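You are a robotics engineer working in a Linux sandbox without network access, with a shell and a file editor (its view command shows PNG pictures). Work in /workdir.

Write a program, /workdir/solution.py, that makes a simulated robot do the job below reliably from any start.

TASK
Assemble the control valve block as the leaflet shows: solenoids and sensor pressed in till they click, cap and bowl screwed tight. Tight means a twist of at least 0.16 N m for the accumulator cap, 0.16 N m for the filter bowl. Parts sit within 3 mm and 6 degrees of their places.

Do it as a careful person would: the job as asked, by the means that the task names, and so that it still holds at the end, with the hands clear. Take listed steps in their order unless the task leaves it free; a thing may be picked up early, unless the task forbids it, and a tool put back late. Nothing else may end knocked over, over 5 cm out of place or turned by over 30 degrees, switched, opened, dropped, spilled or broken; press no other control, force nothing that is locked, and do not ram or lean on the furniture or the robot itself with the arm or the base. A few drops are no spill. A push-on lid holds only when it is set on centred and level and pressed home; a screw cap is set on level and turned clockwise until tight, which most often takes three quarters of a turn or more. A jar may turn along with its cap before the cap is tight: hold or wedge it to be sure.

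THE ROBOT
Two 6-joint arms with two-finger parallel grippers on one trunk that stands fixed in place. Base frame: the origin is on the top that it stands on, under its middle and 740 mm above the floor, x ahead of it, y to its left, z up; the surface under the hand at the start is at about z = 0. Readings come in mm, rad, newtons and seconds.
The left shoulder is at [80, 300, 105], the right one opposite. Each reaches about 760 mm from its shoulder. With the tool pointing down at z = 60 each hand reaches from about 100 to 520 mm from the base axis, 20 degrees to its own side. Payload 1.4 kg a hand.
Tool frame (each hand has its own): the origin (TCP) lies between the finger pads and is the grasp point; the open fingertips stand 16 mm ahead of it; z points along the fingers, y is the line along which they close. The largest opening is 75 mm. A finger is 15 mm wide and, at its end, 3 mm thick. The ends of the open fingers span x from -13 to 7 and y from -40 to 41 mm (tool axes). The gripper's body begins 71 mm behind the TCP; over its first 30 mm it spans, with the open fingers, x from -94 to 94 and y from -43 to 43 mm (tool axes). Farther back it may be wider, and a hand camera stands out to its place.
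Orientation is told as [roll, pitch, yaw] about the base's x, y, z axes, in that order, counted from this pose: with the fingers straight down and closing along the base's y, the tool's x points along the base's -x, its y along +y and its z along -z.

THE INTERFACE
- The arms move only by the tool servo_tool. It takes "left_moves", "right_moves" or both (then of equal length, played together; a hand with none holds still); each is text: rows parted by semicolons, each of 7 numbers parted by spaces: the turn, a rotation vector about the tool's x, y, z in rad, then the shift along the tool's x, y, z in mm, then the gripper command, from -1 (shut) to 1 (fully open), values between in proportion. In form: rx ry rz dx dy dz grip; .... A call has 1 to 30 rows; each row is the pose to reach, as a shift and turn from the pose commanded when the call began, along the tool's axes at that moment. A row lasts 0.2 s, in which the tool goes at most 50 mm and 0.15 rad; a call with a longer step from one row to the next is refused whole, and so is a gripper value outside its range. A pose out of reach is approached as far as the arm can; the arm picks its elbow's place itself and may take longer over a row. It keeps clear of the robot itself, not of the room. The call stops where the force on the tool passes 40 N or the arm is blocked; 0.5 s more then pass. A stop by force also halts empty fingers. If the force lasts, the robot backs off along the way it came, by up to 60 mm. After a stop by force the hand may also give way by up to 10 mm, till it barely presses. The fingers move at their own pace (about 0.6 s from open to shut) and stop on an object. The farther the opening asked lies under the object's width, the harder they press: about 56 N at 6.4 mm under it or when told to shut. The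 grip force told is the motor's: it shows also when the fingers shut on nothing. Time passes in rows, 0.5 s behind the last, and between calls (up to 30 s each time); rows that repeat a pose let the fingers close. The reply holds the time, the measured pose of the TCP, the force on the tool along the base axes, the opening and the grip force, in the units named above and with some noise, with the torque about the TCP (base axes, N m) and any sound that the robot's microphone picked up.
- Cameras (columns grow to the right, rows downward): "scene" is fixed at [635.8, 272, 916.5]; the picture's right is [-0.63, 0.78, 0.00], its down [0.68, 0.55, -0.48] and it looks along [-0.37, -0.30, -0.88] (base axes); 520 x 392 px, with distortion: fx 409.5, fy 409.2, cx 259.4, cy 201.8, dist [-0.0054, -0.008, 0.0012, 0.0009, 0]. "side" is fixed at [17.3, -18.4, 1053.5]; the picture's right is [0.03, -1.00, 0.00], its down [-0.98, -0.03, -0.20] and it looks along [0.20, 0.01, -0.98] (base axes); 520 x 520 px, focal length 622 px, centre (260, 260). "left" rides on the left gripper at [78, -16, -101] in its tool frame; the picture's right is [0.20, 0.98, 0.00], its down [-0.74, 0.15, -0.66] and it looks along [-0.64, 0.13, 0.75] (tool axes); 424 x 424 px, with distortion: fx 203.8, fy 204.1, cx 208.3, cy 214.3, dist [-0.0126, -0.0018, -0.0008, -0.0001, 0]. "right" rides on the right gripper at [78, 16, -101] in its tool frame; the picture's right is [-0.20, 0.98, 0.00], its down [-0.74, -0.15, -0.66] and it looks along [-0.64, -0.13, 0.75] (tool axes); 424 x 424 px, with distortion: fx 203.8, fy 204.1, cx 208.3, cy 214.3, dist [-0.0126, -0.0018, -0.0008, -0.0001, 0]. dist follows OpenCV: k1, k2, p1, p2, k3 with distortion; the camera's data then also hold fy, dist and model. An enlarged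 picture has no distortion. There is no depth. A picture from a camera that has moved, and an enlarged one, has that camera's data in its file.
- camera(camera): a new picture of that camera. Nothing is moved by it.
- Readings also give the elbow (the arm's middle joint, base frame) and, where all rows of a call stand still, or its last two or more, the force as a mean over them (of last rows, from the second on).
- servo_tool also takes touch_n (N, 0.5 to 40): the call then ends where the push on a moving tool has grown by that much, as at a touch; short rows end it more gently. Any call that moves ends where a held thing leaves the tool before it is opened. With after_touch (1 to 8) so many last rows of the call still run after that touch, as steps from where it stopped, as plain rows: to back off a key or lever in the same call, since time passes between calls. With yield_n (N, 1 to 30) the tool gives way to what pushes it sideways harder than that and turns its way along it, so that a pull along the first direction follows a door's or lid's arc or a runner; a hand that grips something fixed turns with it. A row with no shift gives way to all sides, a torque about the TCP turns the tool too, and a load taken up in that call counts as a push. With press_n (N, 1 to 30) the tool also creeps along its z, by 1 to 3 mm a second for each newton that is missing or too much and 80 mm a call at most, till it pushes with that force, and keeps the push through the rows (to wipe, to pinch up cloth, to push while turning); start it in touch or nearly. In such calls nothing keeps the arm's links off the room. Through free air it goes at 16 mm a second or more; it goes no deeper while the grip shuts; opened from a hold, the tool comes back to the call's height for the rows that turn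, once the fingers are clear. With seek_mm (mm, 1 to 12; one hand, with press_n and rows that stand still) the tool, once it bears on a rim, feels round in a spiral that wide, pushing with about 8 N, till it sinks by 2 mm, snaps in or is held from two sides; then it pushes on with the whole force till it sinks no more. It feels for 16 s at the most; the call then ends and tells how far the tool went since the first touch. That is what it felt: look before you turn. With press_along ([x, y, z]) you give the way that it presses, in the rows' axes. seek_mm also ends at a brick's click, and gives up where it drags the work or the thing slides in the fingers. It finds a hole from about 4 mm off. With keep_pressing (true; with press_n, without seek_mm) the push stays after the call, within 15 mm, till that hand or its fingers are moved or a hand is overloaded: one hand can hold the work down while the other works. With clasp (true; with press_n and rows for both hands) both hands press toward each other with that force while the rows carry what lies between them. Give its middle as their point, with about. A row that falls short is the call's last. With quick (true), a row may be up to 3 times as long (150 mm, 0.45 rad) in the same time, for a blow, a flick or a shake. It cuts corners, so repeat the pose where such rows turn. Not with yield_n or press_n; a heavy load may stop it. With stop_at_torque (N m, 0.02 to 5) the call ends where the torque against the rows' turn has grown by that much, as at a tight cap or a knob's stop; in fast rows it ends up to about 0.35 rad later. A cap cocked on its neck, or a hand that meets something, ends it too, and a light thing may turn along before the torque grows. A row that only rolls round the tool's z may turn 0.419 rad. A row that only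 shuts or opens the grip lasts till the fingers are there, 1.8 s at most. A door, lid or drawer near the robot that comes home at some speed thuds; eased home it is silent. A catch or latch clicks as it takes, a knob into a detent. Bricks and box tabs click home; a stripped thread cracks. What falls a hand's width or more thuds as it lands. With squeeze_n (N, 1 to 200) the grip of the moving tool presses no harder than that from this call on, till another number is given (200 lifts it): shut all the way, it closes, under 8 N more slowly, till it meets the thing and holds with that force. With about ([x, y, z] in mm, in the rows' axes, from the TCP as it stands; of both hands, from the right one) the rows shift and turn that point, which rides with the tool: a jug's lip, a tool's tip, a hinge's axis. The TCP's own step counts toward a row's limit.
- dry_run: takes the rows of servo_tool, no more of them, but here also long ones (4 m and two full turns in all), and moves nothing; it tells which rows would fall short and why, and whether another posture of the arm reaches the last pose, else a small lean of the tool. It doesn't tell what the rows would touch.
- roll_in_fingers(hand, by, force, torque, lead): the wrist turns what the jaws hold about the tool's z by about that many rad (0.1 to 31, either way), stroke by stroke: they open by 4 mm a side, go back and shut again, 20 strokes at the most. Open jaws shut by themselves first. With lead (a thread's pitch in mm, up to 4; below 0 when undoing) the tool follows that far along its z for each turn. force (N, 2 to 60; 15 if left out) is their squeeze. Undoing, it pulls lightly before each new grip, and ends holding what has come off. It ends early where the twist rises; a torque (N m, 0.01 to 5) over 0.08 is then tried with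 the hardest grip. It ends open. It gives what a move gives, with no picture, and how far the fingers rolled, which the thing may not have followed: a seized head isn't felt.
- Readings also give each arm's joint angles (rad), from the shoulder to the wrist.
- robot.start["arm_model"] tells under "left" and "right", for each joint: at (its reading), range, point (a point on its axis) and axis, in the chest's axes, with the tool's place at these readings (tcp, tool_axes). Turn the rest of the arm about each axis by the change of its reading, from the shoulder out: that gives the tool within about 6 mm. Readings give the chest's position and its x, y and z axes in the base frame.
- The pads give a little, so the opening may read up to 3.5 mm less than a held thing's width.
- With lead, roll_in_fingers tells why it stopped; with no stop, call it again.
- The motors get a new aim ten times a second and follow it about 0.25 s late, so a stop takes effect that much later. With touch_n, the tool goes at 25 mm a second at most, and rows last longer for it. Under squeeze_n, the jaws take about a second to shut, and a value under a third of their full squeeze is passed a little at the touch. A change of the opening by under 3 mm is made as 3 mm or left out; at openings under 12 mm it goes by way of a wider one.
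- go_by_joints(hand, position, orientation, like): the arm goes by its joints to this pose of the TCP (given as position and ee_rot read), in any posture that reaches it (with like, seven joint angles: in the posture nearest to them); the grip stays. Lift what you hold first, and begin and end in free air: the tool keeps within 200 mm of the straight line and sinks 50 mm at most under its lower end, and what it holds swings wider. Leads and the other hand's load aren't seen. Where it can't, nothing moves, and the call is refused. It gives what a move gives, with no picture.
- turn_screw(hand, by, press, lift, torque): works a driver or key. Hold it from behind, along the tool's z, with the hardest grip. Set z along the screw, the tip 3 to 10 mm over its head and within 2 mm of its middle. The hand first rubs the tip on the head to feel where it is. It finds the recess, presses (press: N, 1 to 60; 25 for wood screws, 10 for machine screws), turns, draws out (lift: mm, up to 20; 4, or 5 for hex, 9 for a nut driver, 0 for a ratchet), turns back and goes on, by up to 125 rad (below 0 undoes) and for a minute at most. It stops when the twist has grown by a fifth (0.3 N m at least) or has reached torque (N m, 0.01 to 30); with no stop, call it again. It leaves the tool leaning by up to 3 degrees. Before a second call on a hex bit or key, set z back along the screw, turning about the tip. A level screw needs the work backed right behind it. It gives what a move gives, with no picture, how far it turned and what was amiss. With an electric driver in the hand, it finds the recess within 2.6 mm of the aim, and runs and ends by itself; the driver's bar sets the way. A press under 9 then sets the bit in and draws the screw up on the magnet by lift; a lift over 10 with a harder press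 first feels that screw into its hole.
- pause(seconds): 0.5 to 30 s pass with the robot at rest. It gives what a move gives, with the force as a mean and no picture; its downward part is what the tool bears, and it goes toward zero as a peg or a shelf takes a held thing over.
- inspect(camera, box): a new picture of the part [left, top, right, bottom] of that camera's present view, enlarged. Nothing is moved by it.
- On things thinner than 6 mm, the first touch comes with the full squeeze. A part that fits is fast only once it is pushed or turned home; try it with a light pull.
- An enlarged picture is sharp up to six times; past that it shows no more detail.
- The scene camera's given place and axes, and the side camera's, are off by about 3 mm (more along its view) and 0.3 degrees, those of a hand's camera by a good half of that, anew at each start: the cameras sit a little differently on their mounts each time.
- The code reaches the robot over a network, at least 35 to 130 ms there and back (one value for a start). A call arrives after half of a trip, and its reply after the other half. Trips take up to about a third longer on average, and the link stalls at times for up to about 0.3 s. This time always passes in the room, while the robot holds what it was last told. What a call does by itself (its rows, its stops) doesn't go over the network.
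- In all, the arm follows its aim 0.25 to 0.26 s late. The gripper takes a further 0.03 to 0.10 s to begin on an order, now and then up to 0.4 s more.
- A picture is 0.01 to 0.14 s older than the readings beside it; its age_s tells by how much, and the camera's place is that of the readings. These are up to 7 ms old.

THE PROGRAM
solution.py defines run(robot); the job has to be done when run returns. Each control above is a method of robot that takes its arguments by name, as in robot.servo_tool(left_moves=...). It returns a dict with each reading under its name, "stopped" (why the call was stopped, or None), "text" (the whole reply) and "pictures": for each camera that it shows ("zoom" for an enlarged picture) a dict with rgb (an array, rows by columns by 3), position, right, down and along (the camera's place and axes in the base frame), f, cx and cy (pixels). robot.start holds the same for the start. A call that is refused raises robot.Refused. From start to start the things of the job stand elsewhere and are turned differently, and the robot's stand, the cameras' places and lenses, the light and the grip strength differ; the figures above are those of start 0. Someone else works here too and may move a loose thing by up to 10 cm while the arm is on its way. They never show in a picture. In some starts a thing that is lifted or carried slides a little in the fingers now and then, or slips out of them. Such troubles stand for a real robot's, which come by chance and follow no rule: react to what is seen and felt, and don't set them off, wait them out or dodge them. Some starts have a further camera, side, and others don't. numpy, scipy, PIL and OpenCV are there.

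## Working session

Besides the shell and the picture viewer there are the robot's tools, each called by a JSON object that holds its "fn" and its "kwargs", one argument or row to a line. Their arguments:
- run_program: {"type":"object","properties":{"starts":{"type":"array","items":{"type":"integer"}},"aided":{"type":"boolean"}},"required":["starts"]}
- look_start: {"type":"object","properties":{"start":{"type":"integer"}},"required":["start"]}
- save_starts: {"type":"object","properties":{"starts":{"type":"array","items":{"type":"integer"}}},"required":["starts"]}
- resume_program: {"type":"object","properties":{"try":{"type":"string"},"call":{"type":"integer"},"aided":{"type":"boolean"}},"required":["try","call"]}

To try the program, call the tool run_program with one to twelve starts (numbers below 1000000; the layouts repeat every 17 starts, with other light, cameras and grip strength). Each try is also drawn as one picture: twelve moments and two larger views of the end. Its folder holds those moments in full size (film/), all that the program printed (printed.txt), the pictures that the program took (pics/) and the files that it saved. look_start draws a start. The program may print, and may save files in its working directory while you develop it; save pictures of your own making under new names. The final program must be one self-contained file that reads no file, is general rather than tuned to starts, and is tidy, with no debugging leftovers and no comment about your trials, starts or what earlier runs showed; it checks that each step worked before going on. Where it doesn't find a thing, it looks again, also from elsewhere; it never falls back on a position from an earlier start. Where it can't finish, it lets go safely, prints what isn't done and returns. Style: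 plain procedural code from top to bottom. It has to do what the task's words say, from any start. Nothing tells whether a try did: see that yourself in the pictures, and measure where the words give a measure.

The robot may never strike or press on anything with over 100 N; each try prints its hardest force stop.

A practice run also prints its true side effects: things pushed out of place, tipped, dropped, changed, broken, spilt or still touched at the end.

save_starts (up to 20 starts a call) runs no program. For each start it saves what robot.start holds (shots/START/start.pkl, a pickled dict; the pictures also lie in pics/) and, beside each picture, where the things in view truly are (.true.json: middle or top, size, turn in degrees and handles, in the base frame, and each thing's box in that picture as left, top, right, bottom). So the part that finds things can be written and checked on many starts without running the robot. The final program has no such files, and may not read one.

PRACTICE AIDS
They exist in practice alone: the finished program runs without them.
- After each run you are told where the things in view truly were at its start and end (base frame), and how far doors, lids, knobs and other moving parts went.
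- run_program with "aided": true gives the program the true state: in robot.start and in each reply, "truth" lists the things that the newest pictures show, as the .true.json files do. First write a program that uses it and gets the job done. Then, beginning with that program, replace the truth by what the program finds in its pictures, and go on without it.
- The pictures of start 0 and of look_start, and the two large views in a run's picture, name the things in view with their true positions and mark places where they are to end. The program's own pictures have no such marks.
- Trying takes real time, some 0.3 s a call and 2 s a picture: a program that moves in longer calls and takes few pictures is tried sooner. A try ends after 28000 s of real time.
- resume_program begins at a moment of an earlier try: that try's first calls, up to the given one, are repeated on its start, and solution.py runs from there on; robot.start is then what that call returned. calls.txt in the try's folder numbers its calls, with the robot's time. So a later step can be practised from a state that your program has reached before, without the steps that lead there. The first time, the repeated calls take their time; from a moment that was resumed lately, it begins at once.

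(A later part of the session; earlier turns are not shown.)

```bash
cd /workdir; ls; ls src dev runs | head -120; wc -l src/*.py solution.py
```

```text
__pycache__
dev
pics
runs
shots
solution.py
src
start0
dev:
bak16
basic.py
e1.py
e10.py
e2.py
e3.py
e4.py
e5.py
e6.py
e7.py
e8.py
e9.py
ed.py
fake.py
fit0.py
geo.py
kin.py
kin0.py
mk.sh
pnp.py
prof.py
pv.py
replay.py
res.py
rv.py
shim.py
st.py
t1.py
t10.py
t11.py
t12.py
t13.py
t14.py
t15.py
t16.py
t17.py
t2.py
t3.py
t4.py
t5.py
t6.py
t7.py
t8.py
t9.py
util.py

runs:
002_start0
003_start1
004_start8
006_start0
007_start1
007_start13
007_start17
007_start2
007_start4
008_start17
009_start1
010_start0
010_start1
010_start3
010_start8
011_start10
011_start11
011_start12
011_start13
011_start14
011_start15
011_start2
011_start4
011_start5
011_start6
011_start7
011_start9
012_start0
013_start0
014_start0
014_start3
015_start3
016_start0
016_start3
016_start5
016_start8
017_start8
018_start8
019_start18
019_start21
019_start23
019_start28

src:
a_base.py
b_pics.py
b_pics2.py
c_move.py
d_plan.py
e_find.py
f_work.py
   273 src/a_base.py
   241 src/b_pics.py
   296 src/b_pics2.py
   138 src/c_move.py
   249 src/d_plan.py
   243 src/e_find.py
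   379 src/f_work.py
  1853 solution.py
  3672 total
```

```bash
cd /workdir; cat src/a_base.py src/c_move.py
```

```text
"""Assemble the control valve block as its leaflet shows.

Lengths are mm and angles rad. A pose is a 4 x 4 matrix in the base frame. The hand cameras
find everything; the block is also their target for calibrating the arms.
"""
from functools import lru_cache
from itertools import chain, islice, product
from types import SimpleNamespace

import cv2
import numpy as np
from scipy.spatial.transform import Rotation

HANDS = ('left', 'right')
SIDE = {'left': 1.0, 'right': -1.0}
UP = np.array([0.0, 0.0, 1.0])


# ---------------------------------------------------------------- the things

def spool_profile(r, colour):
    groove = 0.6 * r
    outline = [(0, 0), (r - 1, 0), (r, 1), (r, 10), (groove, 10), (groove, 14), (r, 14), (r, 21), (groove, 21),
               (groove, 25), (r, 25), (r, 32), (4, 32), (4, 55), (3, 56), (0, 56)]
    return [(a, z, colour) for a, z in outline]


# Every part is a turned shape: (radius, height, colour of the face that starts there), from foot to top.
PROFILES = {
    'piston': [(0, 0, 'steel'), (10.5, 0, 'steel'), (12, 1.5, 'steel'), (12, 5, 'dark'), (12, 8, 'steel'),
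               (12, 26, 'dark'), (12, 29, 'steel'), (12, 32.5, 'steel'), (10.5, 34, 'steel'), (0, 34, 'steel')],
    'cap': [(0, 0, 'slate'), (19.5, 0, 'slate'), (19.5, 26, 'slate'), (17.5, 28, 'slate'), (0, 28, 'slate')],
    'cartridge': [(0, 0, 'dark'), (13, 0, 'dark'), (14, 1, 'dark'), (14, 3, 'dark'), (13.4, 3, 'orange'),
                  (13.4, 42, 'dark'), (14, 42, 'dark'), (14, 44, 'dark'), (13, 45, 'dark'), (0, 45, 'dark')],
    'bowl': [(0, 0, 'dark'), (22.5, 0, 'dark'), (22.5, 50, 'dark'), (20.5, 52, 'dark'), (0, 52, 'dark')],
    'sensor': [(0, 0, 'brass'), (3.3, 0, 'brass'), (4, 0.7, 'brass'), (4, 12, 'brass'), (10.5, 12, 'brass'),
               (10.5, 20, 'brass'), (9, 20, 'white'), (9, 35.5, 'white'), (8.5, 36, 'white'), (6, 36, 'white'),
               (6, 44, 'white'), (0, 44, 'white')],
    'green': spool_profile(7, 'green'),
    'red': spool_profile(5, 'red'),
    'blue': spool_profile(8, 'blue'),
    'yellow': spool_profile(6, 'yellow'),
    'solenoid': [(0, 0, 'olive'), (9.3, 0, 'olive'), (10, 0.7, 'olive'), (10, 6, 'olive'), (14, 6, 'olive'),
                 (14, 35.5, 'dark'), (14, 42.3, 'dark'), (12.4, 44, 'dark'), (7, 44, 'dark'), (7, 53, 'dark'),
                 (0, 53, 'dark')],
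}
RADIUS = {kind: max(v[0] for v in profile) for kind, profile in PROFILES.items()}
HEIGHT = {kind: profile[-1][1] for kind, profile in PROFILES.items()}

# The block's own frame lies on its top face; x points from the row of bores to the row of necks.
BLOCK_TOP = 56.0
BLOCK_FACE = (-55.0, 60.7, -111.8, 111.8)
BLOCK_PLATE = (-72.0, 76.0, -136.0, 136.0)
PLATE_TOP, BOLT_TOP = 12.0, 18.0
BORES = {'green': (-31.0, 81.0), 'red': (-31.0, 27.0), 'blue': (-31.0, -27.0), 'yellow': (-31.0, -81.0)}
ACCUMULATOR, FILTER, SENSOR_PORT = (31.0, 75.0), (31.0, -8.0), (31.0, -82.0)
NECK_TOP = 10.0
RACK_DEPTH = 21.0                           # so much of a spool is hidden where it stands in the rack
LEAFLET = (420.0, 193.0, 265.0)             # its width, and the depth and height of its sloping face
RING_TINT = {'green': (-1.0, -0.4, -0.9), 'red': (0.0, -1.0, -1.0), 'blue': (-1.0, -0.7, 0.0),
             'yellow': (0.1, -0.1, -1.0)}

S = SimpleNamespace()       # all that is known about this start; filled by run()


class Trouble(Exception):
    """A step did not work."""


# ---------------------------------------------------------------- geometry

def unit(v):
    return v / (np.linalg.norm(v, axis=-1, keepdims=True) + 1e-12)


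def turn(vector):
    return cv2.Rodrigues(np.asarray(vector, float))[0]


def turn_vector(R):
    return Rotation.from_matrix(R).as_rotvec()


def about_x(a):
    return np.array([[1, 0, 0], [0, np.cos(a), -np.sin(a)], [0, np.sin(a), np.cos(a)]])


def about_y(a):
    return np.array([[np.cos(a), 0, np.sin(a)], [0, 1, 0], [-np.sin(a), 0, np.cos(a)]])


def about_z(a):
    return np.array([[np.cos(a), -np.sin(a), 0], [np.sin(a), np.cos(a), 0], [0, 0, 1]])


def pose(position=(0, 0, 0), R=np.eye(3)):
    T = np.eye(4)
    T[:3, :3], T[:3, 3] = R, position
    return T


def inverse(T):
    return pose(-T[:3, :3].T @ T[:3, 3], T[:3, :3].T)


def carry(T, points):
    return np.asarray(points, float) @ T[:3, :3].T + T[:3, 3]


def nudged(T, step):
    """T shifted by step[:3] and turned by step[3:] about its own origin, both in base axes."""
    return pose(T[:3, 3] + step[:3], turn(step[3:]) @ T[:3, :3])


def difference(T, origin):
    """The step that nudges origin to T."""
    return np.r_[T[:3, 3] - origin[:3, 3], turn_vector(T[:3, :3] @ origin[:3, :3].T)]


def raised(T, height):
    return pose(T[:3, 3] + height * UP, T[:3, :3])


def turned_about(T, point, vector):
    R = turn(vector)
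    return pose(point + R @ (T[:3, 3] - point), R @ T[:3, :3])


def swing(a, b):
    """The shortest turn from direction a to direction b, as a vector."""
    axis = np.cross(a, b)
    if np.linalg.norm(axis) < 1e-9:
        axis = np.cross(a, [0.6, 0.8, 0.0])
    return unit(axis) * np.arccos(np.clip(a @ b, -1, 1))


def tilt_of(T):
    return np.arccos(np.clip(T[2, 2], -1, 1))


def middle_of(kind, T):
    return carry(T, HEIGHT[kind] / 2 * UP)


def circle(centre, radius, count):
    """Points on a level circle and its anticlockwise tangents."""
    a = np.arange(count) * 2 * np.pi / count
    out = np.c_[np.cos(a), np.sin(a), 0 * a]
    return np.asarray(centre, float) + radius * out, np.cross(UP, out)


def segment(start, end, count):
    start, end = np.array(start, float), np.array(end, float)
    return start + np.outer((np.arange(count) + 0.5) / count, end - start), np.tile(unit(end - start), (count, 1))


# ---------------------------------------------------------------- the arms

DOWN = np.diag([-1.0, 1.0, -1.0])
MIRROR = np.diag([1.0, -1.0, 1.0, 1.0])
ARM_BASE = np.array([60.0, 300.0, 105.0])       # of the left arm; the right one is its mirror image
UPPER_ARM, FOREARM, WRIST, HAND = 264.0, np.array([-60.0, 0.0, 245.0]), 74.0, np.array([44.0, 0.0, 166.3])
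JOINT_LOW = np.array([-2.5, -1.45, 0.55, -1.47, 0.3, -1.97])
JOINT_HIGH = np.array([2.5, 1.95, 2.95, 1.47, 2.85, 1.97])
TIP = np.array([1.0, 0.0, 15.0])                # between the fingertips, in the tool frame


def arm_base(hand):
    return ARM_BASE * [1, SIDE[hand], 1]


def tool_pose(hand, q):
    R = about_z(-q[0])
    p = ARM_BASE + R @ [20.0, 0, 0]
    for angle, link in zip(q[1:4], (UPPER_ARM * UP, FOREARM, WRIST * UP)):
        R = R @ about_y(angle)
        p = p + R @ link
    R = R @ about_x(-q[4]) @ about_y(q[5]) @ about_x(np.pi / 2)
    T = pose(p + R @ HAND, R)
    return T if hand == 'left' else MIRROR @ T @ MIRROR


def joint_angles(hand, T):
    """The six joint angles for a tool pose; out of reach, the elbow comes out straight."""
    T = T if hand == 'left' else MIRROR @ T @ MIRROR
    wrist = T[:3, 3] - T[:3, :3] @ HAND - ARM_BASE
    q1 = -np.arctan2(wrist[1], wrist[0])
    R = about_z(q1) @ T[:3, :3]
    q5 = np.arccos(np.clip(-R[1, 2], -1, 1))
    pitch = np.arctan2(R[0, 2], R[2, 2]) % (2 * np.pi)
    out, up = np.hypot(*wrist[:2]) - 20 - WRIST * np.sin(pitch), wrist[2] - WRIST * np.cos(pitch)
    fore = np.linalg.norm(FOREARM)
    bend = np.arccos(np.clip((out ** 2 + up ** 2 - UPPER_ARM ** 2 - fore ** 2) / (2 * UPPER_ARM * fore), -1, 1))
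    q2 = np.arctan2(out, up) - np.arctan2(fore * np.sin(bend), UPPER_ARM + fore * np.cos(bend))
    q3 = bend + np.arctan2(-FOREARM[0], FOREARM[2])
    roll = about_x(q5) @ about_y(-pitch) @ R @ about_x(-np.pi / 2)
    return np.array([q1, q2, q3, pitch - q2 - q3, q5, np.arctan2(roll[0, 2], roll[0, 0])])


# The estimate holds the block's x, y and yaw, then for each arm: six joint offsets, the shift and
# turn of its foot, and the shift and turn of its camera's mount.
ARM_TERMS = {'left': slice(3, 21), 'right': slice(21, 39)}
ARM_GUESS = np.r_[0, 0, -0.01, 0.013, 0.003, 0.002, 1.5, 0, -4, 0, -0.015, 0, np.zeros(6)]
ARM_SPREAD = np.r_[0.007, 0.004, 0.007, 0.045, 0.025, 0.04, 10, 3, 3, 0.004, 0.004, 0.004,
                   np.full(3, 1.5), np.full(3, 0.003)]
JOINT_SCATTER = np.array([0.0016, 0.0008, 0.0007, 0.001, 0.0008, 0.0008])


def joint_errors(hand, q, estimate):
    """How far the joints stand from their readings: their offsets, and their sag under the arm's weight."""
    wrist = 1.66 * np.sin(q[1] + q[2] + q[3]) - 0.14 * np.cos(q[5])
    elbow = wrist + 5.1 * np.sin(q[1] + q[2] - 0.24)
    shoulder = elbow + 8.2 * np.sin(q[1])
    sag = np.array([0, 0.85 * shoulder, 1.5 * elbow, 2.8 * wrist + 1.4 * np.tanh(10 * wrist), 0, 0]) / 1000
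    return estimate[ARM_TERMS[hand]][:6] + sag


def foot_error(hand, estimate):
    foot = pose(arm_base(hand))
    return nudged(foot, estimate[ARM_TERMS[hand]][6:12]) @ inverse(foot)


def true_pose(hand, read, estimate):
    q = joint_angles(hand, read)
    return foot_error(hand, estimate) @ tool_pose(hand, q + joint_errors(hand, q, estimate))


def motor_angles(hand, T):
    """What the joints must read for the tool to be truly at T."""
    q = joint_angles(hand, inverse(foot_error(hand, S.estimate)) @ T)
    return q - joint_errors(hand, q - joint_errors(hand, q, S.estimate), S.estimate)


def reach_margin(hand, T):
    q = motor_angles(hand, T)
    return min((q - JOINT_LOW).min(), (JOINT_HIGH - q).min())


def block_pose(estimate=None):
    x, y, yaw = (S.estimate if estimate is None else estimate)[:3]
    return pose((x, y, BLOCK_TOP), about_z(yaw))


def hand_pose(hand):
    return true_pose(hand, S.arms[hand].read, S.estimate)


def take_readings(reply):
    for hand, arm in S.arms.items():
        turned = Rotation.from_euler('xyz', reply[hand + '_ee_rot']).as_matrix()
        arm.read = pose(reply[hand + '_position'], turned @ DOWN)
        arm.width = reply[hand + '_grip_width']
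        arm.force = np.array(reply[hand + '_contact_force'])
        arm.torque = np.array(reply[hand + '_wrist_torque'])
    return reply


def stance(hand, tip, yaw, lean):
    """The tool pose with the fingertips at a point, yawed from the arm's own direction and leaning outward."""
    out = np.asarray(tip, float) - arm_base(hand)
    R = about_z(np.arctan2(out[1], out[0]) + yaw) @ about_y(-lean) @ DOWN
    return pose(tip - R @ TIP, R)


def within_reach(hand, T):
    """T, leant outward about the fingertips no more than the joints need."""
    tip = carry(T, TIP)
    axis = unit(np.cross(tip - arm_base(hand), UP))
    for lean in np.arange(0, 1.0, 0.02):
        leant = turned_about(T, tip, lean * axis)
        if reach_margin(hand, leant) >= 0:
            return leant
    return None


# ---------------------------------------------------------------- moving

TREMOR = 0.008 * np.array([0.5, 0.5, -1, 1, 1, 1])


def grip_value(width):
    return float(np.clip(width / 37.5 - 1, -1, 1))


def send(hand, aims, pushing=False):
    """Command tool poses, as the motors read them, one row each."""
    arm = S.arms[hand]
    rows = []
    for aim in aims:
        step = inverse(arm.aim) @ aim
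        rows.append(' '.join('%.5f' % v for v in (*turn_vector(step[:3, :3]), *step[:3, 3], grip_value(arm.grip))))
    reply = take_readings(S.robot.servo_tool(**{hand + '_moves': '; '.join(rows)}))
    fell_short = not pushing and np.linalg.norm(arm.read[:3, 3] - aims[-1][:3, 3]) > 12
    arm.aim = arm.read if reply['stopped'] or fell_short else aims[-1]
    if reply['stopped'] or fell_short or 'heard' in reply['text']: note('   !!', reply['stopped'], fell_short, heard(reply), arm.width, arm.force)
    if arm.held is not None and arm.width < 3:
        part, arm.held = arm.held, None
        part.last = carry(hand_pose(hand), TIP)
        raise Trouble('the %s slipped out of the fingers' % part.kind)
    return reply


def heard(reply):
    return ' '.join(line for line in reply['text'].splitlines() if line.startswith('heard'))


def paced(start, poses, speed):
    """Rows through these poses at so many mm a row, starting and ending gently."""
    poses = [start] + list(poses)
    steps = [difference(b, a) for a, b in zip(poses, poses[1:])]
    lengths = [max(np.linalg.norm(s[:3]) / speed, np.linalg.norm(s[3:]) / min(0.14, speed / 100), 1e-6) for s in steps]
    ends = np.cumsum(lengths)
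    count = int(np.ceil(ends[-1])) + (ends[-1] > 1.5)
    pace = np.ones(count)
    pace[[0, -1]] = 0.5
    rows = []
    for place in np.cumsum(pace) / pace.sum() * ends[-1]:
        i = min(np.searchsorted(ends, place), len(steps) - 1)
        rows.append(nudged(poses[i], steps[i] * (1 - (ends[i] - place) / lengths[i])))
    return rows


def follow(hand, poses, speed=40.0):
    """Take the tool through these true poses."""
    rows = paced(S.arms[hand].aim, [tool_pose(hand, motor_angles(hand, T)) for T in poses], speed)
    for first in range(0, len(rows), 30):
        reply = send(hand, rows[first:first + 30])
        if reply['stopped']:
            break
    return reply


def arc(hand, start, end):
    """Poses from start to end, swinging about the arm's base and leaning as the joints need."""
    base = arm_base(hand)
    ends = []
    for T in (start, end):
        out = carry(T, TIP) - base
        heading = np.arctan2(out[1], out[0])
        ends.append((np.array([np.hypot(*out[:2]), heading, out[2]]), about_z(-heading) @ T[:3, :3]))
    (a, Ra), (b, Rb) = ends
    yaws = [np.arctan2(-R[0, 1], R[1, 1]) for R in (Ra, Rb)]
    rest = turn_vector(about_z(-yaws[1]) @ Rb @ (about_z(-yaws[0]) @ Ra).T)
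    count = int(max(np.linalg.norm(difference(end, start)[:3]) / 12, abs(yaws[1] - yaws[0]) / 0.1,
                    np.linalg.norm(rest) / 0.1)) + 1
    poses = []
    for share in np.arange(1, count) / count:
        radius, heading, height = a + share * (b - a)
        R = about_z(heading + yaws[0] + share * (yaws[1] - yaws[0])) @ turn(share * rest) @ about_z(-yaws[0]) @ Ra
        tip = base + [radius * np.cos(heading), radius * np.sin(heading), height]
        poses.append(within_reach(hand, pose(tip - R @ TIP, R)))
    return poses + [end]


def move(hand, goal, speed=10.0):
    """Go straight to a pose near by."""
    if follow(hand, [goal], speed)['stopped']:
        raise Trouble('the %s hand was stopped' % hand)


def rise(hand, height, speed=15.0):
    """Go straight up, leaning only where the joints need it."""
    here = hand_pose(hand)
    poses = [within_reach(hand, raised(here, h)) for h in np.linspace(0, height, int(height / 10) + 2)[1:]]
    follow(hand, [T for T in poses if T is not None] or [here], speed)


def settle(hand, goal, within=0.5):
    """Stand exactly at a pose. A dying tremor frees the joints from their friction; what is left over is corrected."""
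    arm, q = S.arms[hand], motor_angles(hand, goal)
    tremor = [tool_pose(hand, q + size * TREMOR) for size in (1, 1, -0.8, -0.8, 0.6, 0.6, -0.4, -0.4, 0.2, 0.2, 0, 0)]
    for gain in (0.9, 0.6, 0.5, 0.5):
        if send(hand, paced(arm.aim, tremor[-1:], 10)[-18:] + tremor)['stopped']:
            raise Trouble('the %s hand was stopped' % hand)
        miss = difference(goal, hand_pose(hand))
        if gain < 0.9 and np.linalg.norm(miss[:3]) > 4.5:
            raise Trouble('the %s hand is held up' % hand)
        arm.aim = nudged(arm.aim, -gain * miss)
        note('   settle', miss * [1, 1, 1, 57, 57, 57])
        if np.hypot(*miss[:2]) < within and abs(miss[2]) < 3 * within:
            break


def push_down(hand, force):
    """Push straight down till something clicks or the push has grown to this force; ease off. Gives if it clicked."""
    arm, start = S.arms[hand], S.arms[hand].aim
    for depth in range(4, 81, 4):
        reply = send(hand, [raised(start, 2 - depth), raised(start, -depth)], pushing=True)
        clicked = 'snap' in heard(reply) or 'click' in heard(reply)
        note('   push', depth, arm.read[:3, 3] - start[:3, 3], arm.force, arm.width)
        if clicked or reply['stopped'] or arm.force[2] > force:
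            break
    send(hand, paced(arm.aim, [arm.read], 8))
    return clicked


def set_grip(hand, width):
    S.arms[hand].grip = width
    return send(hand, [S.arms[hand].aim] * 2)


def begin(robot):
    vars(S).clear()
    S.robot, S.parts, S.holders, S.leaflet, S.working = robot, [], np.zeros((0, 3)), None, 'right'
    S.arms = {hand: SimpleNamespace(grip=75.0, held=None, hold=None) for hand in HANDS}
    S.estimate = np.r_[300.0, 0.0, 0.0, ARM_GUESS, ARM_GUESS]
    S.covariance = np.diag(np.r_[15.0, 15.0, 0.06, ARM_SPREAD, ARM_SPREAD] ** 2)
    take_readings(robot.start)
    for hand, arm in S.arms.items():
        arm.aim = arm.read
        arm.view = make_view(hand, robot.start['pictures'][hand])
```

```bash
cd /workdir; cat src/d_plan.py
```

```text
# ---------------------------------------------------------------- keeping clear

def box_points(low, high, counts):
    return np.stack(np.meshgrid(*[np.linspace(*v) for v in zip(low, high, counts)]), -1).reshape(-1, 3)


@lru_cache(None)
def hand_points(hand, width):
    """Points all over the fingers at this opening, the gripper's body, the wrist and the camera."""
    pieces = [box_points((-94, -44, -85), (8, 44, -62), (7, 6, 2)), box_points((-73, -29, -140), (-15, 29, -110), (3, 3, 2)),
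              box_points((-135, -35, -205), (-10, 35, -140), (4, 3, 3)),
              box_points((25, -20, -122), (101, 20, -87), (6, 3, 3)) - [0, 17 * SIDE[hand], 0]]
    for z in (16, 11, 5, -2, -10, -19, -29, -40, -52):
        back, thick = (np.interp(-z, (-16, 6, 52), values) for values in ((-5, -25, -80), (3, 7.5, 27)))
        row = box_points((back, width / 2, z), (7, width / 2 + thick, z), (int((7 - back) / 9) + 2, 2, 1))
        pieces += [row, row * [1, -1, 1]]
    return np.vstack(pieces)


def posts(skip=None):
    """Upright cylinders, as x, y, radius and top, round everything small that stands in the way."""
    found = [(0, 0, 32, 1100), (0, 0, 68, 70)] + [(*arm_base(hand)[:2], 52, 150) for hand in HANDS]
    found += [(*point[:2], 9, 25) for point in S.holders]
    found += [(*carry(block_pose(), (*neck, 0))[:2], 17, BLOCK_TOP + NECK_TOP) for neck in (ACCUMULATOR, FILTER)]
    return np.array(found + part_posts(skip))


def gap(points, cylinders):
    """How near these points come to the cylinders, the block or the leaflet."""
    low, high = points.min(0) - 30, points.max(0) + 30
    x, y, radius, top = cylinders.T
    near = cylinders[(x + radius > low[0]) & (x - radius < high[0]) & (y + radius > low[1]) & (y - radius < high[1])
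                     & (top > low[2])]
    aside = np.linalg.norm(points[:, None, :2] - near[:, :2], axis=2) - near[:, 2]
    least = np.maximum(aside, points[:, 2:] - near[:, 3]).min(initial=30.0)
    x, y, z = carry(inverse(block_pose()), points).T
    for (x0, x1, y0, y1), top in ((BLOCK_FACE, 0), (BLOCK_PLATE, BOLT_TOP - BLOCK_TOP)):
        least = min(least, np.max([x0 - x, x - x1, y0 - y, y - y1, z - top], 0).min())
    if S.leaflet is not None:
        (x, y, z), (width, depth, height) = carry(inverse(S.leaflet), points).T, LEAFLET
        face = (z * depth - x * height) / np.hypot(depth, height)
        least = min(least, np.max([face, np.abs(y) - width / 2, z - height], 0).min() - 4)
    return least


def hand_gap(hand, T, width, cylinders):
    """The room round a hand and what it holds; without cylinders, only that over the table."""
    arm = S.arms[hand]
    points = hand_points(hand, round(width))
    if arm.held is not None:
        points = np.vstack([points, part_hull(arm.held.kind, arm.hold)])
    points = carry(T, points)
    room = (points[:, 2] + np.where(np.linalg.norm(points - carry(T, TIP), axis=1) < 45, 12, 0)).min()
    other_arm = (*arm_base(HANDS[hand == 'left'])[:2], 75, 450)
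    return room if cylinders is None else min(room, gap(points, np.vstack([cylinders, other_arm])))


def route(hand, start, end, height, radius):
    """Poses from start to end by way of a height, swinging at no more than a radius."""
    ends = []
    for T in (start, end):
        T = raised(T, max(0.0, height - carry(T, TIP)[2]))
        out = (carry(T, TIP) - arm_base(hand)) * [1, 1, 0]
        excess = np.linalg.norm(out) - np.clip(np.linalg.norm(out), 170, radius)
        ends.append([T, pose(T[:3, 3] - excess * unit(out), T[:3, :3])])
    stops = [start] + [within_reach(hand, T) for T in ends[0] + ends[1][::-1]] + [end]
    if any(T is None for T in stops):
        return None
    poses = [T for a, b in zip(stops, stops[1:]) for T in arc(hand, a, b)]
    return None if any(T is None for T in poses) else poses


def travel(hand, goal, width=None):
    """Go to a pose in free air by the lowest way that keeps clear, and change the opening on the way."""
    if goal is None:
        raise Trouble('the %s hand does not reach that far' % hand)
    arm, start, cylinders = S.arms[hand], hand_pose(hand), posts()
    widths = {arm.width, arm.width if width is None else width}
    needed = min([14] + [hand_gap(hand, T, w, cylinders) - 3 for T in (start, goal) for w in widths])
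    best, most = None, -np.inf
    for height, radius in [(h, r) for r in (700, 400) for h in (105, 125, 150, 175)] + [(200, 330)]:
        poses = route(hand, start, goal, height, radius)
        if poses is not None:
            room = min(hand_gap(hand, T, w, cylinders) for T in poses for w in widths)
            if room > most:
                best, most = poses, room
            if room >= needed:
                break
    if most < min(needed, 3):
        raise Trouble('there is no clear way for the %s hand' % hand)
    arm.grip = arm.grip if width is None else width
    if follow(hand, best)['stopped']:
        raise Trouble('the %s hand was stopped on its way' % hand)


def park(hand):
    travel(hand, stance(hand, (250, 480 * SIDE[hand], 150), 0, 0.3))


def take_turn(hand):
    """Get the other hand out of this one's way."""
    if S.working != hand:
        park(S.working)
    S.working = hand


# ---------------------------------------------------------------- choosing a grasp

# For each kind: how far from its foot the fingertips take it when it stands and when it lies, and its width there.
GRASPS = {'piston': (21, 22, 24), 'cap': (10, 19, 39), 'cartridge': (22, 30, 27), 'bowl': (24, 34, 45),
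          'sensor': (23, 30, 18), 'solenoid': (21, 30, 28), **{colour: (38, 45, 8) for colour in BORES}}
WIDTH = {kind: grasp[2] for kind, grasp in GRASPS.items()}
OPENING = 14.0          # how much wider than a part the fingers come down over it
ASKEW = {'cap': 0.35, 'bowl': 0.25, 'piston': 0.2, 'cartridge': 0.15, 'solenoid': 0.1}
LEANS = (0.37, 0.5, 0.25, 0.62, 0.1, 0.75, 0.0, -0.1, -0.2)
YAWS = sorted(np.arange(-1.8, 1.81, 0.15), key=abs)


def merit_of(hand, T, width, rises, cylinders):
    """How good a pose is to work at, by the room round the hand there and at these heights over it."""
    if min(reach_margin(hand, raised(T, rise)) for rise in rises) < 0.02:
        return -np.inf
    room = min(hand_gap(hand, raised(T, rise), width, cylinders) for rise in rises)
    return min(room, 15) - 3 * max(0, 6 - room) if room > 0.5 else -np.inf


def best_yaw(hand, tip, lean, width, rises, cylinders, tilt=np.zeros(3)):
    """The merit and pose of the best yaw for having the fingertips at a point."""
    best = (-np.inf, None)
    for yaw in YAWS:
        if 15 - 3 * abs(yaw) > best[0]:
            T = turned_about(stance(hand, tip, yaw, lean), tip, tilt)
            merit = merit_of(hand, T, width, rises, cylinders) - 3 * abs(yaw)
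            best = (merit, T) if merit > best[0] else best
    return best


def best_pick(hand, part, lean):
    """The merit and pose for taking a part that stands on either end."""
    axis, height = part.pose[:3, 2], GRASPS[part.kind][0]
    tip = carry(part.pose, (height if axis[2] > 0 else HEIGHT[part.kind] - GRASPS[part.kind][1]) * UP)
    return best_yaw(hand, tip, lean, WIDTH[part.kind] + OPENING, (0, 25, 50), posts(skip=part),
                    swing(UP, axis * np.sign(axis[2])))


def best_place(hand, part, seat, height, lean):
    """The merit and pose for putting a part in its seat, held so high and with this lean."""
    foot, cylinders = carry(block_pose(), seat.place + seat.home * UP), posts(skip=part)
    beside = cylinders[np.linalg.norm(cylinders[:, :2] - foot[:2], axis=1) > 3]
    rises = (max(0, BLOCK_TOP + 18 - foot[2] - height), seat.first - seat.home + 20)
    return best_yaw(hand, foot + height * UP, lean, WIDTH[part.kind] + 8, rises, beside)


def plan_carry(part, seat):
    """The hand and its pose for taking a standing part so that it can go straight to its seat, or None."""
    best, most = None, -np.inf
    for lean in LEANS if tilt_of(part.pose) < 0.5 else ():
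        for hand in HANDS:
            cost = 12 * abs(lean - LEANS[0]) + np.linalg.norm(carry(block_pose(), seat.place) - arm_base(hand)) / 100
            if 30 - cost > most:
                merit, pick = best_pick(hand, part, lean)
                if merit + 15 - cost > most:
                    merit += best_place(hand, part, seat, GRASPS[part.kind][0], lean)[0] - cost
                    best, most = ((hand, pick), merit) if merit > most else (best, most)
    return best


def lying_pick(part, way, lean, roll):
    """The tool pose for taking a lying part, leaning one way along it and rolled about it; None if that is too flat."""
    point = carry(part.pose, GRASPS[part.kind][1] * UP)
    R = turn(roll * way) @ about_z(np.arctan2(way[1], way[0])) @ about_y(-lean) @ DOWN
    floor = part_hull(part.kind, part.pose)[:, 2].min()
    lowest = floor + 3 + 6 * abs(np.sin(lean)) + (WIDTH[part.kind] + OPENING) / 2 * abs(np.sin(roll))
    deeper = min(5.0, point[2] - lowest)
    return pose(point + deeper * turn(roll * way) @ -UP - R @ TIP, R) if deeper > -1.5 else None


def picks(part):
    """All ways to take a part however it stands or lies, as (hand, pose), the roomiest first."""
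    axis, cylinders, found = part.pose[:3, 2], posts(skip=part), []
    for hand, lean in product(HANDS, (0.7, 0.6, 0.78, 0.5, 0.37, 0.15, 0.0, -0.2, -0.4, -0.55, -0.63, -0.7)):
        if abs(axis[2]) > 0.7:
            found.append((*best_pick(hand, part, lean), hand))
            continue
        for way in (axis, -axis):
            poses = [(roll, lying_pick(part, way, lean, roll)) for roll in (0, 0.25, -0.25, 0.5, -0.5)]
            found.append(max([(merit_of(hand, T, WIDTH[part.kind] + OPENING, (0, 25, 50), cylinders) - 12 * abs(roll),
                               T, hand) for roll, T in poses if T is not None] + [(-np.inf, None, hand)],
                             key=lambda each: each[0]))
    return [(hand, T) for merit, T, hand in sorted(found, key=lambda each: -each[0]) if merit > -np.inf]


def free_spots(hand, part):
    """Clear places on the table that this hand reaches well, the roomiest and those near the block first."""
    spots, cylinders = grid_of(*table_grid(35)).reshape(-1, 3), posts(skip=part)
    away = np.linalg.norm((spots - arm_base(hand))[:, :2], axis=1)
    spots = spots[(200 < away) & (away < 430) & (spots[:, 0] > 130)]
    inner, outer = (circle((0, 0, 5), radius, 12)[0] for radius in (25, 70))
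    spots = [spot for spot in spots if gap(spot + inner, cylinders) > 28]
    return sorted(spots, key=lambda spot: np.linalg.norm(spot - block_pose()[:3, 3]) - 4 * gap(spot + outer, cylinders))


def landings(hand, part, hold, quarters, first=()):
    """Ways to set a part, held so, on the table, as ((spot, yaw), tool pose); those given come first.

    It ends so many quarter turns from upright. A squat part may be let go a little askew, to keep the hand clear.
    """
    lean, slack = np.arctan2(-hold[0, 2], -hold[2, 2]), ASKEW.get(part.kind, 0)
    lean -= quarters * np.copysign(np.pi / 2, lean)
    lean += np.clip(np.clip(lean, -0.7, 0.8) - lean, -slack, slack)
    width, cylinders, level = WIDTH[part.kind] + OPENING, posts(skip=part), stance(hand, np.zeros(3), 0, lean)
    height = -part_hull(part.kind, level @ hold)[:, 2].min()
    if abs(lean) < 1.1 and hand_gap(hand, raised(level, height), width, None) > 7:
        for spot, yaw in chain(first, product(free_spots(hand, part), YAWS)):
            T = stance(hand, spot + height * UP, yaw, lean)
            if merit_of(hand, T, width, (0, 40), cylinders) > 7:
                yield (spot, yaw), T


def at_rest(kind, T):
    """The pose in which a part comes to rest on the table when it is let go at T."""
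    axis = UP * np.sign(T[2, 2]) if abs(T[2, 2]) > 0.7 else unit(T[:3, 2] * [1, 1, 0])
    T = turned_about(T, middle_of(kind, T), swing(T[:3, 2], axis))
    return raised(T, -part_hull(kind, T)[:, 2].min())


def imagine(part, T, test):
    """What a test gives for the part at another pose."""
    before, part.pose = part.pose, T
    result = test()
    part.pose = before
    return result


def plan_shift(part, seat, quarters):
    """The hand, its pose for taking a part, and a way to set it down: upright, or on its side to be stood up next."""
    def serves():
        return plan_shift(part, seat, 0) if quarters else plan_carry(part, seat)

    tries = 0
    for hand, pick in picks(part):
        hold = inverse(pick) @ part.pose
        for way, T in islice(landings(hand, part, hold, quarters), 0, 48, 6):
            tries += 1
            if tries < 40 and imagine(part, at_rest(part.kind, T @ hold), serves):
                return hand, pick, quarters, way
    return None
```

```bash
cd /workdir; cat src/e_find.py
```

```text
# ---------------------------------------------------------------- looking round

LOOK_HEIGHT = 135.0


def look_pose(hand, heading, radius, yaw=0.0, lean=-0.1):
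    tip = arm_base(hand) * [1, 1, 0] + [radius * np.cos(heading), radius * np.sin(heading), LOOK_HEIGHT]
    return within_reach(hand, stance(hand, tip, yaw, lean))


def go_to(hand, T, width=0.0):
    take_turn(hand)
    travel(hand, T, width)


def look_from(hand, T):
    go_to(hand, T)
    return snap(hand)


def find_block():
    """Sweep the table until the block's rings show. Gives the views taken."""
    views = []
    for radius in (290, 200, 370):
        for hand in HANDS:
            for heading in (-0.7, -1.15, -0.2, 0.4):
                views.append(look_from(hand, look_pose(hand, heading * SIDE[hand], radius)))
                T, merit = search_rings(views[-1], np.arange(170, 480, 5.0), np.arange(-450, 450, 5.0),
                                        np.arange(-0.3, 0.31, 0.06))
                S.estimate[:3] = T[0, 3], T[1, 3], np.arctan2(T[1, 0], T[0, 0])
                if merit > 0.45 and sight_block(views[-1]) is not None:
                    return views
    raise Trouble('the block was not found')


def table_grid(step, centre=None, reach=None):
    """The x and y of a grid over the work area, or over the part of it round a point."""
    xs, ys = np.arange(40, S.estimate[0] + 280, step), S.estimate[1] + np.arange(-470, 470, step)
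    if centre is None:
        return xs, ys
    return xs[np.abs(xs - centre[0]) < reach], ys[np.abs(ys - centre[1]) < reach]


def imagined_view(hand, T):
    view = SimpleNamespace(**vars(S.arms[hand].plain))
    view.pose = T @ view.mount
    return view


def share_in_view(hand, T, points, skip):
    """The share of these points that neither the block nor a part hides from the camera at this tool pose."""
    eye = imagined_view(hand, T).pose[:3, 3]
    return np.mean(~behind_block(points + UP, eye) & ~behind_parts(points, eye, skip))


def pose_to_see(hand, point, yaw, lean):
    """The tool pose at looking height from which a point shows well clear of the fingers."""
    T = stance(hand, point, yaw, lean)
    eye, ray = imagined_view(hand, T).pose[:3, 3], T[:3, :3] @ [-0.28, 0, 0.96]
    way = (eye[2] + LOOK_HEIGHT - 2 * point[2]) / -ray[2]
    return pose(T[:3, 3] + point - way * ray - eye, T[:3, :3])


def best_look(points, skip=None):
    """The hand and its pose that show these points best."""
    best, most, middle, cylinders = None, -np.inf, points.mean(0), posts()
    for hand in HANDS:
        for lean in (0.3, 0.05, -0.2, 0.55, 0.8):
            for yaw in (0, 0.5, -0.5, 1, -1, 1.5, -1.5):
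                T = pose_to_see(hand, middle, yaw, lean)
                merit = 20 * share_in_view(hand, T, points, skip) - abs(yaw) - 4 * abs(lean - 0.3)
                merit -= np.linalg.norm(middle - arm_base(hand)) / 100
                if merit > most and reach_margin(hand, T) > 0.02 and hand_gap(hand, T, 0, cylinders) > 15:
                    best, most = (hand, T), merit
    return best


def covering_looks(xs, ys, planned=()):
    """Looks, as (hand, pose), that show every place of this grid from about two sides."""
    points = surface_grid(xs, ys).reshape(-1, 3) + 8 * UP
    cylinders, choices = posts(), []
    for hand in HANDS:
        for heading in np.arange(-1.25, 1.3, 0.25):
            for radius, yaw in ((175, 0), (175, 1.3), (175, -1.3), (260, 0), (350, 0), (440, 0)):
                T = look_pose(hand, heading, radius, yaw)
                if T is not None and T[0, 3] < S.estimate[0] + 150 and hand_gap(hand, T, 0, cylinders) > 20:
                    choices.append((hand, T))
    views = [imagined_view(*look) for look in list(planned) + choices]
    gains = np.minimum([worth(view, points) * ~behind_parts(points, view.pose[:3, 3], None) for view in views], 0.4)
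    seen, looks = gains[:len(planned)].sum(0), list(planned)
    while True:
        added = (np.sqrt(np.minimum(seen + gains[len(planned):], 0.7)) - np.sqrt(np.minimum(seen, 0.7))).sum(1)
        if added.max() < 0.003 * len(points) + 0.8:
            break
        looks.append(choices[added.argmax()])
        seen = seen + gains[len(planned) + added.argmax()]
    return sorted(looks, key=lambda look: (look[0] != S.working, look[0], joint_angles(*look)[0]))


def take_looks(looks):
    views = []
    for hand, T in looks:
        views.append(look_from(hand, T))
        sight_block(views[-1])
    for view in views:
        view.pose = camera_pose(view, S.estimate)
    return [view for view in views if len(table_pixels(view)) > 60]


def survey():
    """Find the block, calibrate both arms on it, and find the parts and what else stands about."""
    for hand in HANDS:
        S.arms[hand].grip = 0.0
        follow(hand, arc(hand, hand_pose(hand), within_reach(hand, raised(hand_pose(hand), 40))))
        S.arms[hand].plain = snap(hand)
    find_block()
    planned = []
    for hand in HANDS:
        out = (block_pose()[:3, 3] - arm_base(hand))[:2]
        planned += [(hand, look_pose(hand, np.arctan2(out[1], out[0]), min(np.linalg.norm(out), 450), yaw, lean))
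                    for yaw, lean in ((0, 0.1), (-0.8, 0.37), (0.8, 0.2), (0, 0.65))]
    for y in (60, -60):
        planned.append(best_look(carry(block_pose(), segment((BLOCK_FACE[1] + 8, y - 50, -44),
                                                             (BLOCK_FACE[1] + 8, y + 50, -44), 9)[0])))
    views = take_looks(covering_looks(*table_grid(25), list(filter(None, planned))))
    S.leaflet = find_leaflet(views)
    for kind, T, merit in spot_parts(views, list(PROFILES) + ['solenoid'] * 3, *table_grid(3)):
        note('   spotted', kind, T[:3, 3], '%.2f' % merit)
        S.parts.append(SimpleNamespace(kind=kind, pose=T if merit > 0.1 else None, last=T[:3, 3], fitted=False))
    S.holders = find_holders(views)


# ---------------------------------------------------------------- making sure of a part

FINE = [3, 2, 1.6, 1.5, 1.2, 1.2]


def close_up(hand, kind, T):
    return snap(hand, middle_of(kind, T), 1.4 * np.hypot(HEIGHT[kind], 2 * RADIUS[kind]))


def best_fit(view, mask, outline, starts, spread):
    """The best of the fits from these starts; the first one is favoured."""
    fits = [fit_outline([(view, mask)], outline, T, spread, FINE) for T in starts]
    return max(fits, key=lambda fit: fit.matched * fit.share * (1.2 if fit is fits[0] else 1))


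def measure(hand, kind, T, skip):
    """The pose of a part that is about at T, from an enlarged picture; None if no such part shows there.

    A poor fit is tried again with the part tilted, the other way round, nearer and farther.
    """
    close = close_up(hand, kind, T)
    mask, outline, middle = clear_mask(close, skip), part_outline(kind), middle_of(kind, T)
    if abs(T[2, 2]) > 0.7:
        fit = best_fit(close, mask, outline, [T], spread_of([3, 3, 2], [0.004, 0.004, 1e-4]))
        turns = [0.2 * axis for axis in circle((0, 0, 0), 1, 8)[0]]
    else:
        starts = [turned_about(T, middle, angle * UP) for angle in (0, 0.1, -0.1, 0.2, -0.2)]
        fit = best_fit(close, mask, outline, starts, spread_of([3, 3, 2], [0.01, 0.01, 0.1]))
        turns = [np.pi * UP] + [angle * np.cross(UP, T[:3, 2]) for angle in (0.15, -0.15, 0.3, -0.3)]
    note('measure', kind, 'moved', middle_of(kind, fit.pose) - middle, 'at', middle_of(kind, fit.pose), fit.pose[:3, 2], 'share %.2f' % fit.share, fit.matched)
    if fit.share < 0.75:
        spread, ray = spread_of(3, 0.1), unit(middle - close.pose[:3, 3])
        other = best_fit(close, mask, outline, [turned_about(T, middle, vector) for vector in turns], spread)
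        starts = [pose(each.pose[:3, 3] + way * ray, each.pose[:3, :3])
                  for each in (other, fit) for way in (0, 7, -7, 14, -14)]
        other = best_fit(close, mask, outline, starts, spread)
        note('   other', middle_of(kind, other.pose), other.pose[:3, 2], 'share %.2f' % other.share, other.matched)
        fit = other if other.share > fit.share + 0.1 else fit
    return fit.pose if fit.share > 0.5 and fit.matched > 30 else None


def best_shift(view, part, reach):
    """The best likeness of a part within some reach of its pose, and the pose that has it."""
    near = np.arange(-reach, reach + 0.1, 1.5)
    shifts = grid_of(near, near)
    merit = likeness_map([view], part.kind, middle_of(part.kind, part.pose) + shifts, part.pose[:3, 2], part)
    shift = shifts[np.unravel_index(merit.argmax(), merit.shape)] * (merit.max() > 0.05)
    note('shift', part.kind, 'merit %.2f' % merit.max(), shift)
    return merit.max(), pose(part.pose[:3, 3] + shift, part.pose[:3, :3])


def examine(hand, part, reach):
    """A new view, and the pose of a loose part within some reach of where it was; None if it is not there."""
    whole = snap(hand)
    sight_block(whole)
    return whole, measure(hand, part.kind, best_shift(whole, part, reach)[1], part)


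def notice_moves(hand, view, target):
    """Look for loose parts that somebody has put near the target."""
    def firmness(part):
        return 0 if part.pose is None else 1 + (best_shift(view, part, 3)[0] > 0.15), np.linalg.norm(part.last - spot)

    grid = grid_of(*table_grid(3, target.last, 100))
    others = [part for part in S.parts if not part.fitted and (part is not target or part.pose is None)]
    for kind in sorted({part.kind for part in others}) if grid.size else ():
        merit = likeness_map([view], kind, grid + HEIGHT[kind] / 2 * UP, UP)
        spot = grid[np.unravel_index(merit.argmax(), merit.shape)]
        if merit.max() > 0.25: note('   stray?', kind, spot, '%.2f' % merit.max())
        T = measure(hand, kind, pose(spot), None) if merit.max() > 0.25 else None
        if T is not None:
            place_at(min([part for part in others if part.kind == kind], key=firmness), T)


def place_at(part, T):
    """Keep a part's new pose, or None for not known, and the last place at which it was thought to be."""
    part.pose = T
    part.last = part.last if T is None else middle_of(part.kind, T)


def look_at(part):
    """Go and look at a loose part and its surroundings. Its pose is None afterwards if it is not there."""
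    look = best_look(part_hull(part.kind, part.pose), part)
    if look is None:
        part.pose = None
        return
    go_to(*look)
    view, T = examine(look[0], part, 12)
    place_at(part, T)
    notice_moves(look[0], view, part)


def locate(part):
    """Make sure where a loose part is. If it has gone, search round that place first, then all over the table."""
    if part.pose is not None:
        look_at(part)
    centre, tried = part.last, []
    for reach in (135, 240, 2000):
        if part.pose is None:
            views = take_looks(covering_looks(*table_grid(20 if reach < 200 else 25, centre, reach)))
            note('search', part.kind, centre, reach, len(views))
            for T in islice(likely_poses(views, part.kind, *table_grid(3, centre, reach), tried), 4 if reach < 500 else 8):
                place_at(part, T)
                look_at(part)
                if part.pose is not None:
                    break
    if part.pose is None:
        part.last = centre
        raise Trouble('the %s was not found' % part.kind)
```

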